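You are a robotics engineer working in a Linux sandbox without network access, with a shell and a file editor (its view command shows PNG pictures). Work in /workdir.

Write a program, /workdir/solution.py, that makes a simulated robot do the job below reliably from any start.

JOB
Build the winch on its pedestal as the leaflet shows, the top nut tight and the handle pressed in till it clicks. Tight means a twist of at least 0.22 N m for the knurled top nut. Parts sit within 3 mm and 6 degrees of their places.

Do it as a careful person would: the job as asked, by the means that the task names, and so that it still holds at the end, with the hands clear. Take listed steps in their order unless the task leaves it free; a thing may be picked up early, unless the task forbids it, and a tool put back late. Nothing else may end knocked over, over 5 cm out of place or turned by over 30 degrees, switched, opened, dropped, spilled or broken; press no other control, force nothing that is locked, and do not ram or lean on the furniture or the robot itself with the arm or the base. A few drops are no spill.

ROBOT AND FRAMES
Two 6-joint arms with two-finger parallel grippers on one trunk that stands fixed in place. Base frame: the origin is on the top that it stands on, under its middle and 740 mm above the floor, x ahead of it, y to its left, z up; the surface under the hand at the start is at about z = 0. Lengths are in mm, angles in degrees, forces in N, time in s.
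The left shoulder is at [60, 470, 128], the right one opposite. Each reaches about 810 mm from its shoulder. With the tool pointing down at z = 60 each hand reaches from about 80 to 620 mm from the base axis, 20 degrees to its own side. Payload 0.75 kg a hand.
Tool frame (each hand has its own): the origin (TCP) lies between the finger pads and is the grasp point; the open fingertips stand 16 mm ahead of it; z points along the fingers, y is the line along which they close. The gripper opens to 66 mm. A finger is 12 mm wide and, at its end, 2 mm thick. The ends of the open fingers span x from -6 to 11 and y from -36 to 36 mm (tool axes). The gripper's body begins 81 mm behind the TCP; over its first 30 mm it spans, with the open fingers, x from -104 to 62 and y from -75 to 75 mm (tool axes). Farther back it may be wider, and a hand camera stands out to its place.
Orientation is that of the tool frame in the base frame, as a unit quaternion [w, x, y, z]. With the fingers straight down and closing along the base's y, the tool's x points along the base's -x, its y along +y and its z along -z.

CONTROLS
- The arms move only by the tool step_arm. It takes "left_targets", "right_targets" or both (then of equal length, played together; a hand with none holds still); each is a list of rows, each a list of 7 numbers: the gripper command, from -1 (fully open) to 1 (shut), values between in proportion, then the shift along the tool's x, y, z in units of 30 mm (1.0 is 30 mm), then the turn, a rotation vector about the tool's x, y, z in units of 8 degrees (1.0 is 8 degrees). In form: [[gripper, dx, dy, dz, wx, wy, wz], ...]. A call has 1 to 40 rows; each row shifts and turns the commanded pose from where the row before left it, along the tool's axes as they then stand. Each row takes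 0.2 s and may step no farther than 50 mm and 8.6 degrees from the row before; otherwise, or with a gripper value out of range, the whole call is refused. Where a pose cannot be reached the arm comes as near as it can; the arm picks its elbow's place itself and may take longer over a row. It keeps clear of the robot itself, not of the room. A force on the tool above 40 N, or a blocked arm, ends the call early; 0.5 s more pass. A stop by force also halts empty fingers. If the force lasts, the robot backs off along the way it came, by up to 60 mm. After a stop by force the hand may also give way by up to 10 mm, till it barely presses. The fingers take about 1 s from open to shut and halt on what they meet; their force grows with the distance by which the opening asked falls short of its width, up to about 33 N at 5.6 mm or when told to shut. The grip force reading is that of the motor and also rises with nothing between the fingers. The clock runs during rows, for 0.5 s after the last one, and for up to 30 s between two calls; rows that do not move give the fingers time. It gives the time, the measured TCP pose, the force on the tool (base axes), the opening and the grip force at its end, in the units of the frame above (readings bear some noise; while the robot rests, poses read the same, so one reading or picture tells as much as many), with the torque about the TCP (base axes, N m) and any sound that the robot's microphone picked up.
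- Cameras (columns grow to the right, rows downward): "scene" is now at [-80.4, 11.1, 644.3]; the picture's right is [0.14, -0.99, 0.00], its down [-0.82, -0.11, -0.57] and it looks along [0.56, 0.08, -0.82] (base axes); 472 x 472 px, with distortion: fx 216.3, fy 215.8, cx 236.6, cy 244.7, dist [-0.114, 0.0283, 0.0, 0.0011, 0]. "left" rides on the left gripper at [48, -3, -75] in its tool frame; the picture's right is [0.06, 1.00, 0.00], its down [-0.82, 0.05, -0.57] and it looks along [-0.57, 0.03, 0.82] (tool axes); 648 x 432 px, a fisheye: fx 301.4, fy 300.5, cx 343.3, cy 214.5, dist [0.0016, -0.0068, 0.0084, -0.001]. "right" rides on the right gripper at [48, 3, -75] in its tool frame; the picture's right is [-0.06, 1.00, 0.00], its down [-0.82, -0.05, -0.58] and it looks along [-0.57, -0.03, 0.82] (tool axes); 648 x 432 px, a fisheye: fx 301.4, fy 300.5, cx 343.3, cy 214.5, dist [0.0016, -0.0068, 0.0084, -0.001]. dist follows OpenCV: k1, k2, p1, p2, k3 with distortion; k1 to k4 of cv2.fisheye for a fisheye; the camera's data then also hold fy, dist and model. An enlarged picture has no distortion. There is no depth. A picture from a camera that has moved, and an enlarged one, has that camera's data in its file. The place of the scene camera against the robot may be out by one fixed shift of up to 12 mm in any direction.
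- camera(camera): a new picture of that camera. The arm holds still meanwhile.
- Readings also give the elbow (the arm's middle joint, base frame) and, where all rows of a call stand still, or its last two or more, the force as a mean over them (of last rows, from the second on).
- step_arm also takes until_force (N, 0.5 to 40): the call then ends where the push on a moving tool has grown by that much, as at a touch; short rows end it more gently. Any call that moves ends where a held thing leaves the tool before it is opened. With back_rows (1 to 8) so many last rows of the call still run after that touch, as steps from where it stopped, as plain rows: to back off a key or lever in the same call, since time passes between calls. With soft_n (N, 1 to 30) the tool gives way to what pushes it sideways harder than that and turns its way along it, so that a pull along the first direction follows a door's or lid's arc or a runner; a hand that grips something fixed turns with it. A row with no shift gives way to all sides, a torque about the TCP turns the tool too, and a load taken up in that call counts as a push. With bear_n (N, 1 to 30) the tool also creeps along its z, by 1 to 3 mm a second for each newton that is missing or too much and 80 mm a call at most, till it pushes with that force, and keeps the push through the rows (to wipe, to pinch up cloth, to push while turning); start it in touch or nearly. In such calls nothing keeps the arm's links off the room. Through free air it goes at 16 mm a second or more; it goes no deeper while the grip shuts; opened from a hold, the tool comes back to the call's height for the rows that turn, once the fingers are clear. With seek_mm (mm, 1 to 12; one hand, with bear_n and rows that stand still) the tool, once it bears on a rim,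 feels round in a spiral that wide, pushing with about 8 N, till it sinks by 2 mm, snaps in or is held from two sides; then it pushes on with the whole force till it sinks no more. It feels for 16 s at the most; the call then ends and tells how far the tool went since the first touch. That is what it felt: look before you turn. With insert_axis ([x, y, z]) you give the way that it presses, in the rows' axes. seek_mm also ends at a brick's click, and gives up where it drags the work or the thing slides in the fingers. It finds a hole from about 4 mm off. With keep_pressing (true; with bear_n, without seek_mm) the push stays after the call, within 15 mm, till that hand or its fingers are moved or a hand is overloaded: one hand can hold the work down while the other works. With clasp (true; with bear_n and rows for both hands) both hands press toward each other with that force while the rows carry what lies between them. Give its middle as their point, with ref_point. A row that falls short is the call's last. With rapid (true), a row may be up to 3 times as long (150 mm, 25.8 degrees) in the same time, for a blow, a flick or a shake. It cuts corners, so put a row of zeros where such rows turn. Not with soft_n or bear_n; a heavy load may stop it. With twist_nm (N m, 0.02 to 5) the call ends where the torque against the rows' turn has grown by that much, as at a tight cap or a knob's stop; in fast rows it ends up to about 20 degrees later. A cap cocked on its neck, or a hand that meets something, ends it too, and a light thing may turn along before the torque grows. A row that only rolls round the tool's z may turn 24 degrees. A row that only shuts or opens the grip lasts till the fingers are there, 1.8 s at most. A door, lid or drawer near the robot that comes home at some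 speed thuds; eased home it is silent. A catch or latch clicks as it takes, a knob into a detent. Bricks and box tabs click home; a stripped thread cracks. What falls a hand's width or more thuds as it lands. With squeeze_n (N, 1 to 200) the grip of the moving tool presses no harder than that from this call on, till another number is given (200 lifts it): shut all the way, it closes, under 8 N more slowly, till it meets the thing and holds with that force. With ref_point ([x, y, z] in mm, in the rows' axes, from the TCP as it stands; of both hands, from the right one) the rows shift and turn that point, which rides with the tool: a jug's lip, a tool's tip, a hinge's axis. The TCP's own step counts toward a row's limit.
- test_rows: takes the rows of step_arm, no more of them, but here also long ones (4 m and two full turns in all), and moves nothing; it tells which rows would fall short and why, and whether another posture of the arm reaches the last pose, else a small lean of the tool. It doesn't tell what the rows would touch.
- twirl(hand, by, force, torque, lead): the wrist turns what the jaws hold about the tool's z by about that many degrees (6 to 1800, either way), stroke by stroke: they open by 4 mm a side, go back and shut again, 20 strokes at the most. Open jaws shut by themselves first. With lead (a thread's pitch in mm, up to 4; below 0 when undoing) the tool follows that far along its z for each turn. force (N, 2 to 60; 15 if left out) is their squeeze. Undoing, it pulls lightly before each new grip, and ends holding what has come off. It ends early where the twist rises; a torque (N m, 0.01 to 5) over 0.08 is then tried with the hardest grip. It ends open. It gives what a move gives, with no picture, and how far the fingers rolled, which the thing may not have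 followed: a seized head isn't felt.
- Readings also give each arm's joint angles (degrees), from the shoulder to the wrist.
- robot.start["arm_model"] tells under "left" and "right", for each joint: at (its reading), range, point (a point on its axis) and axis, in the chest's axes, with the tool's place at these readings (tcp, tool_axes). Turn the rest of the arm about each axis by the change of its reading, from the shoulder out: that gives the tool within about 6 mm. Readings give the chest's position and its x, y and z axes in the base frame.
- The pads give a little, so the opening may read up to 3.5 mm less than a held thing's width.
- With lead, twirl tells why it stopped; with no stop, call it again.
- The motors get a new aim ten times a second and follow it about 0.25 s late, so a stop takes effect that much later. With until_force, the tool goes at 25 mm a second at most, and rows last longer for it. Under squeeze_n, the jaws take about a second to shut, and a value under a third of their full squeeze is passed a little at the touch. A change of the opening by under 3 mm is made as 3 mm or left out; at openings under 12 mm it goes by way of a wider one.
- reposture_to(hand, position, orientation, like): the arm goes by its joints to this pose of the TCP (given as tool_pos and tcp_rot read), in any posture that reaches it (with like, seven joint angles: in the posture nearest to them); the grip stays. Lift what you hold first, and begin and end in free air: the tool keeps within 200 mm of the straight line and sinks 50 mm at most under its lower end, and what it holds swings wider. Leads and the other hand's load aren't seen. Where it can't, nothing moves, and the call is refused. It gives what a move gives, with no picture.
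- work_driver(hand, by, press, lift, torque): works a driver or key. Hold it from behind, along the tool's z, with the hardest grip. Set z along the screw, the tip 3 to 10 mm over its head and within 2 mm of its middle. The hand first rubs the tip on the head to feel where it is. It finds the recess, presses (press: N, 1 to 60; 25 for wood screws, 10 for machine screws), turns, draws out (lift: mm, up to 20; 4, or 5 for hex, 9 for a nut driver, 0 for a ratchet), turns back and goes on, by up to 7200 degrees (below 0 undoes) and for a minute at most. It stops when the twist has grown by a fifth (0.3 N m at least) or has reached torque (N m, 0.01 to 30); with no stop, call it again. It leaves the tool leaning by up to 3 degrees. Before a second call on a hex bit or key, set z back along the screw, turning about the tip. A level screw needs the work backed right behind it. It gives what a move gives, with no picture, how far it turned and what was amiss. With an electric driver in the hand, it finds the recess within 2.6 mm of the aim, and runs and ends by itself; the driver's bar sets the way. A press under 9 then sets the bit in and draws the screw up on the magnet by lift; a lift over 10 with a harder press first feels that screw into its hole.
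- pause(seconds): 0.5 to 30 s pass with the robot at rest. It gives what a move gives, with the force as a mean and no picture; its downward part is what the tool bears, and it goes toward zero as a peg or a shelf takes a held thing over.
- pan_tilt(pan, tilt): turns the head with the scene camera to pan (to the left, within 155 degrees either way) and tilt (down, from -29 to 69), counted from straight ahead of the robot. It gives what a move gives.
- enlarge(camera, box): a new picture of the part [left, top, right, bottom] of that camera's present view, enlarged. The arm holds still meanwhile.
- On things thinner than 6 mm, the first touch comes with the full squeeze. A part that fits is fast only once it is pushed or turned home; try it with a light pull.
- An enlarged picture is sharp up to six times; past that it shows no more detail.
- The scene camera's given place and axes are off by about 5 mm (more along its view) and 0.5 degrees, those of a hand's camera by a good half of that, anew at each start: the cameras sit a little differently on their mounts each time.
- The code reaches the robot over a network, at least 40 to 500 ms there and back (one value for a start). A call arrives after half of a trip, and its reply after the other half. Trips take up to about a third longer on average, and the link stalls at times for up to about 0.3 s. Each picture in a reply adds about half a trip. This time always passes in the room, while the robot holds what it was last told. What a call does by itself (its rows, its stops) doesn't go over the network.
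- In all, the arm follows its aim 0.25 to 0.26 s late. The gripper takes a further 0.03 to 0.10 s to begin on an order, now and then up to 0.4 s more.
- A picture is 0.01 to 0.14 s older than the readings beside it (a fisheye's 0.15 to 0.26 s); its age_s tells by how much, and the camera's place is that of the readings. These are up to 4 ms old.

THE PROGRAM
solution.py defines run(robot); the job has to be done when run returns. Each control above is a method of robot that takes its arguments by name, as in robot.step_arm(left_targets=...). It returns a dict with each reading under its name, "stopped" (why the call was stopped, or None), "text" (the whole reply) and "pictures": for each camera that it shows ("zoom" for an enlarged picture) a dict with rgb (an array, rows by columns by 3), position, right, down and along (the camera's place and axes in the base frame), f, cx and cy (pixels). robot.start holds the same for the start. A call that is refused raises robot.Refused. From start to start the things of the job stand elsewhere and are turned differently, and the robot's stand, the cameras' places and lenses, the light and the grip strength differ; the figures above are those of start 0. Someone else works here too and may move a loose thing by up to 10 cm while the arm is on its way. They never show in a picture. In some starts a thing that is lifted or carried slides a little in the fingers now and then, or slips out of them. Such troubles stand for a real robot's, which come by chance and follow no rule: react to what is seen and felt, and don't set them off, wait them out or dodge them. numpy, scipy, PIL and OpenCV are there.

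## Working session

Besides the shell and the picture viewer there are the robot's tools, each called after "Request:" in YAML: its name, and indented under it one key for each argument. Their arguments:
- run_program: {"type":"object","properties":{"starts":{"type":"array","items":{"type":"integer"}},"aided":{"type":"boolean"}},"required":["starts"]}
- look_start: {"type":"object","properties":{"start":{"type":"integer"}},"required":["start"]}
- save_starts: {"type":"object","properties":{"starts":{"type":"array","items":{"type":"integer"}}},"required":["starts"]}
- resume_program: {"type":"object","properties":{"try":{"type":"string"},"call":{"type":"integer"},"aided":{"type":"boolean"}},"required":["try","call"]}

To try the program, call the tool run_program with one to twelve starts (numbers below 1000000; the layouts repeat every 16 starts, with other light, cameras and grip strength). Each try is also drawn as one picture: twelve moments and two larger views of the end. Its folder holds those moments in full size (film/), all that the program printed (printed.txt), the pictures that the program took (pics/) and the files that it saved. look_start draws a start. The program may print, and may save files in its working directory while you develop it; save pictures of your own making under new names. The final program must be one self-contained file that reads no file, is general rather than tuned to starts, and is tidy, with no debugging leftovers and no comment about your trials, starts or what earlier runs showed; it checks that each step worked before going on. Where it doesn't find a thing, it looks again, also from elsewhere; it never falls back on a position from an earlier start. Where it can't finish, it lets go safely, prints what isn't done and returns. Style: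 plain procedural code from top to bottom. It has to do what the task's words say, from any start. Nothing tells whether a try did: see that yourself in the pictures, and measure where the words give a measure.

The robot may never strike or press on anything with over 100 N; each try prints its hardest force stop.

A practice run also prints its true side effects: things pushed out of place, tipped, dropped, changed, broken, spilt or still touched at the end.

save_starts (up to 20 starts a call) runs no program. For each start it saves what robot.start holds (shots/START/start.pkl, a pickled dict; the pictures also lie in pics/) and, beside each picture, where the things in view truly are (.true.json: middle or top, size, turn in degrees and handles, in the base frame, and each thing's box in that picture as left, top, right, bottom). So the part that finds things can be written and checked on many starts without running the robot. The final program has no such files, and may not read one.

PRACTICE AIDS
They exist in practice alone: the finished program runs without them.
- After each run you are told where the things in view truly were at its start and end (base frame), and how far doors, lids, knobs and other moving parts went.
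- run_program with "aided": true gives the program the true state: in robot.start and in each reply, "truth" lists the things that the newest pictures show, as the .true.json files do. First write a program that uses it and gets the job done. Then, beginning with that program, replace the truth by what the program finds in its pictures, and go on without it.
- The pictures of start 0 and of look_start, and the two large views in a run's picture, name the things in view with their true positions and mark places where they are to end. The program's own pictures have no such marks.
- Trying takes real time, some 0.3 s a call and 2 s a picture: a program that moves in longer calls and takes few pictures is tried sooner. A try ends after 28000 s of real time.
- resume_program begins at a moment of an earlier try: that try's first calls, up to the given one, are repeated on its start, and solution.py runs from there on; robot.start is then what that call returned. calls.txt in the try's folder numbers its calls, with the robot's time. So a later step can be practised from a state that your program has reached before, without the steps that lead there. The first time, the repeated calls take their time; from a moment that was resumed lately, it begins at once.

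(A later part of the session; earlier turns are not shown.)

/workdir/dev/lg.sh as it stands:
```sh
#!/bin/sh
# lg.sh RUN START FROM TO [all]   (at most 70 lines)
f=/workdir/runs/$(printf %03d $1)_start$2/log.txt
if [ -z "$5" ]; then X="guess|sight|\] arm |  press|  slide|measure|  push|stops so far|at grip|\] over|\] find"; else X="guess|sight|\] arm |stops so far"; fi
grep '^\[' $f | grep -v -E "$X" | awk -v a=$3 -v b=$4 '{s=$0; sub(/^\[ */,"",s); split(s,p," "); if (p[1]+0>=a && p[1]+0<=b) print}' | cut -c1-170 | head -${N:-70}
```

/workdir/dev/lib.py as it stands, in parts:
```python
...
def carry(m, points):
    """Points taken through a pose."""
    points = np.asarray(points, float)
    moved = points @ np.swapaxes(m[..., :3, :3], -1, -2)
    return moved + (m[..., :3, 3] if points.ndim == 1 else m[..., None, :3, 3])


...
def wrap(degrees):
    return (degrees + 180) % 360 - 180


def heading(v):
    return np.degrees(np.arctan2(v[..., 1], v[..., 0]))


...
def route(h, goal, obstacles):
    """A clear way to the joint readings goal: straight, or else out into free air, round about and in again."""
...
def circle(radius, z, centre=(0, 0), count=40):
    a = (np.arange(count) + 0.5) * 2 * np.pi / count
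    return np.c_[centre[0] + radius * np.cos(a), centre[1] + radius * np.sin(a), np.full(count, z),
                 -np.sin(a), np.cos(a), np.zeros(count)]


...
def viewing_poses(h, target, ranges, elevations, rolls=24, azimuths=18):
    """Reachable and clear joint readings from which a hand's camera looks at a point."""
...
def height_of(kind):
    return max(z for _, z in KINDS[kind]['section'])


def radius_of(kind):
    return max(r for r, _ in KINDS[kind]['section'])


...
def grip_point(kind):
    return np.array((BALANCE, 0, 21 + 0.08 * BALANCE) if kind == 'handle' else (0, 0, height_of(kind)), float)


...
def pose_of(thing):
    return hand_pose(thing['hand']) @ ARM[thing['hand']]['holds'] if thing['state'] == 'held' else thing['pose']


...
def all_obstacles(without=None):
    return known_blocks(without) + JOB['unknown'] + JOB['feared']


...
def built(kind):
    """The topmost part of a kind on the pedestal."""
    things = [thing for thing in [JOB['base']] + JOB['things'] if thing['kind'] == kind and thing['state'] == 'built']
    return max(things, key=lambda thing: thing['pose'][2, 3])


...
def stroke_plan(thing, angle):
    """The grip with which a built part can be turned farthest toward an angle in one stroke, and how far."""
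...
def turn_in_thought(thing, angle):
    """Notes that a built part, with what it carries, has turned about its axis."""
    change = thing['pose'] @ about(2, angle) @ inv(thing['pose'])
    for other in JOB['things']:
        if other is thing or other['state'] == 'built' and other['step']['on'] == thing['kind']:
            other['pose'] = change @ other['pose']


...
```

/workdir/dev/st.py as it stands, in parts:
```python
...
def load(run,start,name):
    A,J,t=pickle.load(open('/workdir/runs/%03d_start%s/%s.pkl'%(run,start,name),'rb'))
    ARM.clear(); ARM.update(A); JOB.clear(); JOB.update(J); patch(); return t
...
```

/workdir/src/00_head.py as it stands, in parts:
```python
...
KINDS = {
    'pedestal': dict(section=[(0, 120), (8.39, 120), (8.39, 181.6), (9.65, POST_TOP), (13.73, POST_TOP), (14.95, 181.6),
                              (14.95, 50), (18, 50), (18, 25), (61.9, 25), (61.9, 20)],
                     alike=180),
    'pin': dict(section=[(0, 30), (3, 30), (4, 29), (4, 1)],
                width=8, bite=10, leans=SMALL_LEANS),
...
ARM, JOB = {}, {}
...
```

```bash
cd /workdir; grep -n -E 'STOPPED|TROUBLE' runs/053_start78/log.txt | grep -v twist | cut -c1-220; N=30 dev/lg.sh 53 78 2230 2380; N=12 dev/lg.sh 53 74 400 500
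```

```text
750:[1054  658 p142] TROUBLE the cage is not where it was 
762:[1092  687 p158] STOPPED right stopped in row 5 (right hand): the held thing left the tool; the commanded pose is now the measured one
763:[1092  687 p158] TROUBLE the cage slipped out 
977:[1826 1031 p224] STOPPED left stopped in row 27 (left hand): the held thing left the tool; the commanded pose is now the measured one
979:[1826 1031 p224] TROUBLE the nut slipped out 
991:[1881 1073 p240] STOPPED left stopped in row 6 (left hand): the held thing left the tool; the commanded pose is now the measured one
992:[1881 1073 p240] TROUBLE the nut slipped out 
1056:[2254 1256 p268] STOPPED right stopped in row 21 (right hand): the torque grew by the amount asked; the commanded pose is now the measured one
1062:[2276 1266 p269] STOPPED right stopped in row 3 (right hand): the torque grew by the amount asked; the commanded pose is now the measured one
1075:[2320 1295 p274] TROUBLE no clear way for the left arm 
1078:[2341 1304 p275] STOPPED right stopped in row 6 (right hand): the force on the tool passed its limit at 41 N (the readings are from after the stop); the commanded pose is now the measured one
1089:[2368 1314 p277] TROUBLE the spindle is not where it was 
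[2230 1245 p267] PLAN nut [380.03  -5.7  175.35] right lean -40 score 49.1 {'angle': -130.0} 
[2249 1251 p268] gripped nut 47.9 32.3 [-0.61  0.11 -0.51  0.23  0.13  0.32]
[2257 1258 p268] PLAN nut [380.03  -5.7  175.  ] right lean -40 score 25.9 {'angle': -40.0} 
[2275 1265 p269] gripped nut 47.9 33.2 [-0.22 -0.68 -0.85 -0.58  0.38  0.07]
[2280 1269 p270] inspect nut True [ 0.23  1.6  -0.39 -0.    0.   -0.  ]
[2280 1269 p270] STATE step18 t=2280.80
[2280 1270 p270] PLAN spindle [ 494.18 -151.      3.7 ] right lean -40 score 31.5 {'seat_spin': 240.0, 'release': 1.0} 
[2289 1273 p271] closely spindle 0.65 [0.51 0.04 0.48 0.   0.   0.  ]
[2305 1278 p272] gripped spindle 24.5 33.6 [-0.46  0.57  0.29 -0.32  0.07  0.25]
[2320 1295 p274] TROUBLE no clear way for the left arm 
[2320 1295 p274] STATE trouble2320 t=2320.70
[2358 1310 p275] PLAN spindle [ 496.83 -151.18    5.01] right lean 45 score 29.9 {'seat_spin': 75.0, 'release': 1.0} 
[2365 1312 p276] closely spindle 0.09 [ 1.05 -0.32  0.12  0.    0.   -0.  ]
[2368 1314 p277] closely spindle 0.19 [ 5.75 -2.75 -0.04 -0.    0.    0.  ]
[2368 1314 p277] TROUBLE the spindle is not where it was 
[2368 1314 p277] STATE trouble2368 t=2368.80
[ 401  366 p91] closely gear 0.58 [-0.8  -1.98  2.78 -0.    0.    0.05]
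[ 425  375 p92] gripped gear 0.0 22.3 [-0.35 -0.11  0.25  0.23 -0.69  0.14]
[ 429  376 p92] TROUBLE the fingers did not shut well on the gear 
[ 429  376 p92] STATE trouble429 t=429.40
[ 434  377 p92] PLAN gear [ 106.65 -143.98    4.46] left lean 35 score 29.4 {'seat_spin': 225.0, 'release': 1.0} 
[ 442  381 p93] closely gear 0.01 [  0.77   5.54  -0.01  -0.    -0.   -11.33]
[ 445  382 p94] closely gear 0.0 [ -1.    -4.34   0.17  -0.    -0.   -11.25]
[ 445  382 p94] TROUBLE the gear is not where it was 
[ 445  382 p94] STATE trouble445 t=445.70
[ 475  410 p108] pin down gear [ 138. -182.    6.] [ 138.73 -183.12    6.  ] lean 0.0 share 0.72
[ 475  410 p108] PLAN gear [ 138.73 -183.12    0.  ] left lean 35 score 25.0 {'seat_spin': 225.0, 'release': 1.0} 
[ 493  416 p109] closely gear 0.53 [-0.26 -2.12  3.6  -0.    0.   -0.17]
```

```bash
cd /workdir; cat > /tmp/p3.py <<'E'
import re
exec(open('/workdir/dev/st.py').read())
for run,start in ((53,72),(50,61),(50,62),(51,64)):
    L=open('/workdir/runs/%03d_start%d/log.txt'%(run,start)).read().split('STATE step13')[1].split('STATE step14')[0]
    load(run,start,'step13'); JOB['tried']=[]; drum=built('drum')
    first=True; out=[]
    for a,k in re.findall(r"PLAN drum.*?'angle': ([-\d.]+)\}.*?inspect drum True \[.*?([-\d.]+) *\]",L,re.S):
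        a=float(a); h0=heading((inv(JOB['pedestal'])@drum['pose'])[:,0]); want=wrap((90-h0)*2)/2
        if not first: turn_in_thought(drum,want-a); want=a
        first=False
        p=stroke_plan(drum,want); s=heading(p['spin'][:,0])
        out.append('%+.0f:%s'%((s+7.5)%15-7.5,k))
    print(run,start,out)
E
OMP_NUM_THREADS=1 python /tmp/p3.py; cat src/30_paths.py | sed -n 60,176p
```

```text
53 72 ['-5:-5.71', '+5:-4.7', '+5:3.04', '+0:-4.5', '+5:3.88', '+0:4.17', '+0:5.42', '+5:-6.34', '+5:1.28']
50 61 ['-5:1.67', '+5:3.08', '-5:-3.48', '-5:2.63', '-5:-7.27', '-5:-0.64']
50 62 ['-5:6.5', '+5:-2.84', '-0:-1.45']
51 64 ['-5:-0.41']
    ok = joint_room(q) > -10
    if ok.any():
        balls = arm_balls(h, q[ok], width, load)
        apart = distances(balls, obstacles)
        own = hand_balls(width)
        apart[:, :len(own)] += tips * np.clip((own[:, 2] + 20) / 30, 0, 1)
        clear[ok] = apart.min(1)
    theirs = present_balls(OTHER[h]) if theirs is None else theirs
    if ok.any() and len(theirs):
        theirs = np.vstack([theirs[theirs[:, 3] > 0], theirs[::3]])
        mine = np.concatenate([balls[:, ::3], balls[:, -12:]], 1)
        between = cdist(mine[..., :3].reshape(-1, 3), theirs[:, :3]) - theirs[:, 3] - mine[..., 3].reshape(-1, 1)
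        clear[ok] = np.minimum(clear[ok], between.reshape(len(mine), -1).min(1) - 20)
    return clear


def risen(h, q, height):
    """A way straight up by this height, drawn in toward the shoulder where the arm's reach ends."""
    start = hand_pose(h, q)
    inward = SHOULDER[h][:2] - start[:2, 3]
    way, drawn = [], 0
    for up in np.arange(20, height + 10, 20):
        pulls = drawn + np.arange(0, 45, 4.0)
        x, y = np.outer(inward / norm(inward), pulls)
        options = joints_for(h, shift(x, y, up) @ start)
        good = (joint_room(options) > min(1, joint_room(q) - 1)) & (abs(options - q).max(1) < 90)
        if not good.any():
            break
        q, drawn = options[good.argmax()], pulls[good.argmax()]
        way.append(q)
    return way


def escape(h, q, obstacles):
    """A way from the joint readings q out into free air, each step toward the most room."""
    arm = ARM[h]
    way, clear = [q], clearance(h, q, arm['width'], obstacles, arm['load'])[0]
    while clear < FREE_AIR + 4 and len(way) < 20:
        options = joints_for(h, shift(*ESCAPE_STEPS.T) @ hand_pose(h, way[-1]))
        good = (joint_room(options) > min(1, joint_room(q) - 1)) & (abs(options - way[-1]).max(1) < 25)
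        clears = np.where(good, clearance(h, options, arm['width'], obstacles, arm['load']), -99)
        best = (clears + 0.25 * ESCAPE_STEPS[:, 2]).argmax()
        if clears[best] < clear - 0.5:
            break
        way.append(options[best])
        clear = clears[best]
    return way


def through(knots):
    return [q for a, b in zip(knots, knots[1:]) for q in np.linspace(a, b, 3 + int(abs(b - a).max() / 2.5))[1:]]


def detour(h, ends, clear_of, wanted):
    """The shortest way between two postures that keeps a wanted clearance, by way of one more posture for each: for
    choice straight above it, else above the other with the same roll of the wrist, else one round about."""
    random, knots, costs = np.random.default_rng(0), [], []
    aboves = [np.array([q] + risen(h, q, 320)[1::2]) for q in ends]
    for q, above, other in zip(ends, aboves, aboves[::-1]):
        around = above[random.integers(len(above), size=70)]
        around = around + random.normal(size=(70, 6)) * np.linspace(3, 35, 70)[:, None]
        options = np.vstack([above, np.insert(other[:, :5], 5, q[5], axis=1),
                             np.clip(around, JOINT_RANGE[0] + 5, JOINT_RANGE[1] - 5)])
        good = (clear_of(options) >= wanted) & (joint_room(options) > min(1, joint_room(q) - 1))
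        knots.append(options[good])
        costs.append((norm(options - q, axis=1) + np.repeat((0, 20, 50), (len(above), len(other), 70)))[good])
    cost = costs[0][:, None] + cdist(*knots) + costs[1]
    for attempt in range(120 if cost.size else 0):
        i, j = np.unravel_index(cost.argmin(), cost.shape)
        if np.isinf(cost[i, j]):
            break
        stops = [ends[0], knots[0][i], knots[1][j], ends[1]]
        cost[i] += 8
        cost[:, j] += 8
        for leg, blocked in ((0, np.s_[i]), (2, np.s_[:, j]), (1, np.s_[i, j])):
            if clear_of(through(stops[leg:leg + 2])).min() < wanted:
                cost[blocked] = np.inf
                break
        else:
            return through(stops)
    return None


def route(h, goal, obstacles):
    """A clear way to the joint readings goal: straight, or else out into free air, round about and in again."""
    arm = ARM[h]

    def clear_of(way):
        return clearance(h, np.array(way), arm['width'], obstacles, arm['load'])
    way = through([arm['q'], goal])
    hands = hand_pose(h, np.array(way))[:, :3, 3]
    wanted = [clear_of(q) - 2 + 0.25 * norm(hands - hand_pose(h, q)[:3, 3], axis=1) for q in (arm['q'], goal)]
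    if (clear_of(way) > np.minimum(FREE_AIR, np.min(wanted, 0))).all():
        return way
    out, back = escape(h, arm['q'], obstacles), escape(h, goal, obstacles)
    for wanted in (FREE_AIR, 14):
        way = detour(h, (out[-1], back[-1]), clear_of, min(wanted, clear_of([out[-1], back[-1]]).min() - 2))
        if way:
            return out[1:] + way + back[-2::-1]
    raise Trouble('no clear way for the %s arm' % h)


def travel(h, goal):
    """Takes an arm through free air to the joint readings goal."""
    arm = ARM[h]
    if arm['adrift']:
        reposture(h, arm['aim'])
    stopped = follow(h, route(h, goal, all_obstacles()), 0.7 if arm['load'] is not None else 1.0, 3)
    if stopped:
        raise Trouble('the %s arm was stopped on its way: %s' % (h, stopped))


def park(h):
    if abs(ARM[h]['q'] - PARK_POSTURE).max() > 5:
        travel(h, PARK_POSTURE)
```

```bash
cd /workdir; cat > /tmp/p3.py <<'E'
import re
exec(open('/workdir/dev/st.py').read())
D=[]
for f in sorted(glob.glob('/workdir/runs/04[89]_*/step14.pkl')+glob.glob('/workdir/runs/05[013]_*/step14.pkl')):
    run,start=map(int,re.findall(r'(\d+)_start(\d+)',f)[0])
    L=open('/workdir/runs/%03d_start%d/log.txt'%(run,start)).read().split('STATE step13')[1].split('STATE step14')[0]
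    load(run,start,'step13'); JOB['tried']=[]; drum=built('drum'); first=True
    for a,tu,k in re.findall(r"stroke drum ([-\d.]+) ([-\d.]+).*?inspect drum True \[.*?([-\d.]+) *\]",L,re.S):
        a=float(a); h0=heading((inv(JOB['pedestal'])@drum['pose'])[:,0]); want=wrap((90-h0)*2)/2
        p=stroke_plan(drum,want); s=heading(p['spin'][:,0])
        if abs(p['angle']-a)<0.5: D.append((s,float(k),p['hand']=='left',a))
        turn_in_thought(drum,float(tu)+float(k))
D=np.array(D); print(len(D),'kick std',D[:,1].std())
for P in (7.5,9,10,11.25,12,12.857,15,18,20,22.5,25.7,30): print(P,abs(np.exp(2j*np.pi*(D[:,0]-D[:,1])/P).mean()).round(2),(np.angle(np.exp(2j*np.pi*(D[:,0]-D[:,1])/P).mean())*P/2/np.pi).round(1),end=' | ')
print(); print(D[np.argsort(D[:,0]%180)].round(1).tolist())
E
OMP_NUM_THREADS=1 python /tmp/p3.py
```

```text
59 kick std 3.2101947988192223
7.5 0.31 2.4 | 9 0.17 -2.2 | 10 0.22 -1.0 | 11.25 0.12 -0.6 | 12 0.19 5.8 | 12.857 0.19 -0.7 | 15 0.15 5.4 | 18 0.22 7.9 | 20 0.32 -1.1 | 22.5 0.37 9.5 | 25.7 0.27 -2.6 | 30 0.19 14.4 | 
[[-120.0, -1.4, 1.0, 2.5], [70.0, 0.1, 1.0, -5.3], [70.0, -3.5, 1.0, -3.0], [70.0, -7.3, 1.0, -2.8], [70.0, -6.7, 1.0, -3.1], [70.0, -2.4, 1.0, -6.1], [70.0, 2.6, 1.0, 3.6], [70.0, -0.6, 1.0, 7.1], [70.0, 6.2, 1.0, 6.7], [-110.0, 0.7, 1.0, 1.8], [-100.0, -2.8, 1.0, -12.0], [-100.0, 1.9, 1.0, -3.3], [-100.0, -4.7, 1.0, 6.0], [-100.0, 3.9, 1.0, 4.2], [-100.0, 1.3, 1.0, 6.1], [80.0, 1.1, 1.0, 2.5], [-100.0, 3.0, 1.0, 4.9], [-100.0, -0.2, 1.0, -1.7], [80.0, 0.4, 1.0, 3.1], [80.0, 0.3, 1.0, -3.3], [80.0, 2.9, 1.0, -2.1], [80.0, -2.9, 1.0, -4.0], [80.0, 1.0, 0.0, -20.0], [80.0, 3.9, 1.0, -2.3], [80.0, 3.1, 1.0, -1.9], [80.0, 3.0, 1.0, -2.8], [90.0, -0.5, 1.0, -9.1], [-80.0, -0.4, 1.0, -21.4], [100.0, 0.8, 1.0, -23.8], [100.0, 1.1, 1.0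, 2.9], [100.0, 2.8, 1.0, 3.4], [100.0, 6.4, 1.0, -22.0], [100.0, 0.3, 1.0, -20.5], [-80.0, -5.7, 1.0, -22.5], [100.0, 0.3, 0.0, -20.0], [100.0, -0.0, 1.0, 6.4], [100.0, 2.3, 1.0, -19.6], [-80.0, -0.8, 1.0, -3.4], [110.0, 2.9, 0.0, -9.0], [110.0, -2.6, 1.0, -6.4], [-70.0, -6.3, 1.0, -5.4], [-60.0, -4.5, 1.0, -3.0], [-60.0, 5.0, 1.0, -18.8], [-60.0, 4.2, 1.0, -3.8], [-60.0, 5.4, 1.0, -4.1], [120.0, -2.9, 1.0, -2.5], [120.0, 1.5, 1.0, -2.4], [120.0, -0.2, 0.0, -2.8], [120.0, -1.2, 1.0, -19.8], [-50.0, 2.1, 1.0, -22.9], [-50.0, 6.3, 1.0, -50.0], [-50.0, 1.7, 1.0, -17.2], [-50.0, 1.7, 1.0, -20.1], [130.0, 6.5, 1.0, -50.0], [-50.0, -1.5, 1.0, -24.2], [-40.0, 0.2, 1.0, -52.6], [140.0, -0.1, 1.0, -50.0], [-40.0, 0.2, 1.0, -46.6], [-10.0, -0.2, 1.0, 20.9]]
```

```bash
cd /workdir; cat > /tmp/p4.py <<'E'
exec(open('/workdir/dev/st.py').read())
for s,tr in ((71,-90),(72,92),(73,88),(74,91),(76,88),(77,87),(78,-90)):
    load(53,s,'step14'); d=built('drum'); print(s,round(heading((inv(JOB['pedestal'])@d['pose'])[:,0]),1),tr,'pedestal',round(heading(JOB['pedestal'][:,0]),1))
load(53,78,'trouble2320'); JOB['tried']=[]
h,g='right','left'; thing=ARM[h]['thing']; kind='spindle'
print(ARM[g]['q'].round(),ARM[h]['q'].round(),pose_of(thing)[:3,3].round())
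below = built(KINDS[kind]['over']); mouth = carry(below['pose'], grip_point(below['kind']))
top = carry(pose_of(thing), (0, 0, height_of(kind)))[2]
around = np.vstack([circle(radius_of(kind) + 26, z, mouth[:2], 12)[:, :3] for z in (mouth[2] - 25, top + 6)])
options = viewing_poses(g, around.mean(0), np.array((150, 220)) + (top - mouth[2]) / 2, (8, 18, 28, 38), 12)
ok=[]
for q in options[::max(1,len(options)//25)]:
    try: route(g,q,all_obstacles()); ok.append(1)
    except Trouble: ok.append(0); print('no',q.round())
print(len(options),ok)
E
OMP_NUM_THREADS=1 python /tmp/p4.py; sed -n '/\[23[0-5]/p' runs/053_start78/log.txt | cut -c1-150 | head -24; sed -n '/^def viewing_poses/,/^def /p' src/*.py | head -30
```

```text
71 -88.8 -90 pedestal 0.1
72 -89.1 92 pedestal 0.3
73 -90.0 88 pedestal 0.9
74 90.0 91 pedestal -0.0
76 90.5 88 pedestal -0.0
77 87.7 87 pedestal -0.3
78 -89.5 -90 pedestal -0.1
[ 23.  21.  72.  64.  90. -62.] [54. 19. 55.  3. 69. -3.] [379.  -7. 190.]
289 [1, 1, 1, 1, 1, 1, 1, 1, 1, 1, 1, 1, 1, 1, 1, 1, 1, 1, 1, 1, 1, 1, 1, 1, 1, 1, 1]
[2304 1278 p272] at grip 1 [-0.07  0.49  0.27 -0.27  0.01  0.15]
[2305 1278 p272] gripped spindle 24.5 33.6 [-0.46  0.57  0.29 -0.32  0.07  0.25]
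[2313 1282 p273] measure spindle [-0.05 -0.14 -0.08 -0.14 -0.05 -0.  ] 0.71 186 gauge_hold
[2320 1286 p274] measure nut [ 0.8   0.18  0.44 -0.    0.   -0.  ] 0.76 135 spot
[2320 1295 p274] TROUBLE no clear way for the left arm 
[2320 1295 p274] STATE trouble2320 t=2320.70
[2334 1302 p275] measure spindle [ 0.03  0.07 -0.2   0.03  0.05  0.  ] 0.77 186 gauge_hold
[2341 1304 p275] STOPPED right stopped in row 6 (right hand): the force on the tool passed its limit at 41 N (the readings are from after the stop); t
[2344 1305 p275]   slide [ 2.29  6.07 15.06  1.35 -0.92 -0.39] [-1.8, 1.6, 15.8]
[2345 1306 p275]   press [ 2.32  0.84 14.6   0.52 -0.93 -0.28] [-4.03 -0.97 -6.74] [-2.5 -0.2 17. ]
[2347 1307 p275]   press [ 2.1  -0.76 14.48  0.53 -0.73 -0.37] [-3.86  0.73 -4.43] [-0.8 -0.3 15. ]
[2348 1307 p275]   press [ 2.22 -0.91 14.49  0.6  -0.55 -0.65] [-3.49  1.29 -4.88] [-3.3 -0.7 15.8]
[2349 1308 p275]   press [ 2.16 -1.18 14.39  0.71 -0.24 -0.8 ] [-4.97  2.38 -5.8 ] [-3.  -0.6 16.5]
[2358 1310 p275] PLAN spindle [ 496.83 -151.18    5.01] right lean 45 score 29.9 {'seat_spin': 75.0, 'release': 1.0} 
def viewing_poses(h, target, ranges, elevations, rolls=24, azimuths=18):
    """Reachable and clear joint readings from which a hand's camera looks at a point."""
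    d, e, a, r = combined(ranges, elevations, np.arange(azimuths) * 360 / azimuths, np.arange(rolls) * 360 / rolls)
    cameras = shift(*target) @ about(2, a) @ about(1, -90 - e) @ about(2, r) @ shift(0, 0, -d) @ about(0, -8)
    q = joints_for(h, cameras @ inv(ARM[h]['eye']))
    q = q[joint_room(q) > 6]
    q = q[np.linspace(0, len(q) - 1, min(len(q), 400)).astype(int)]
    return q[clearance(h, q, 66, all_obstacles(), ARM[h]['load']) > 30]


def error_effects(h, q):
```

```bash
cd /workdir; wc -l src/*.py
```

```text
ctx15: run 052 (final, 200-207) 7/8: pawl on its end -> PAWL_FLANK fix; batch took 76 min real. dev/mont.py RUNDIR a:b montage; dev/att.py, dev/reach.py planner tests; /tmp/final_052.py
   169 src/00_head.py
    78 src/10_geometry.py
   207 src/20_arm.py
   176 src/30_paths.py
   228 src/40_vision.py
   167 src/50_calibrate.py
    39 src/55_pedestal.py
   292 src/60_parts.py
   263 src/65_survey.py
   340 src/70_plan.py
   496 src/80_handle.py
   178 src/85_hunt.py
    89 src/90_run.py
  2722 total
```

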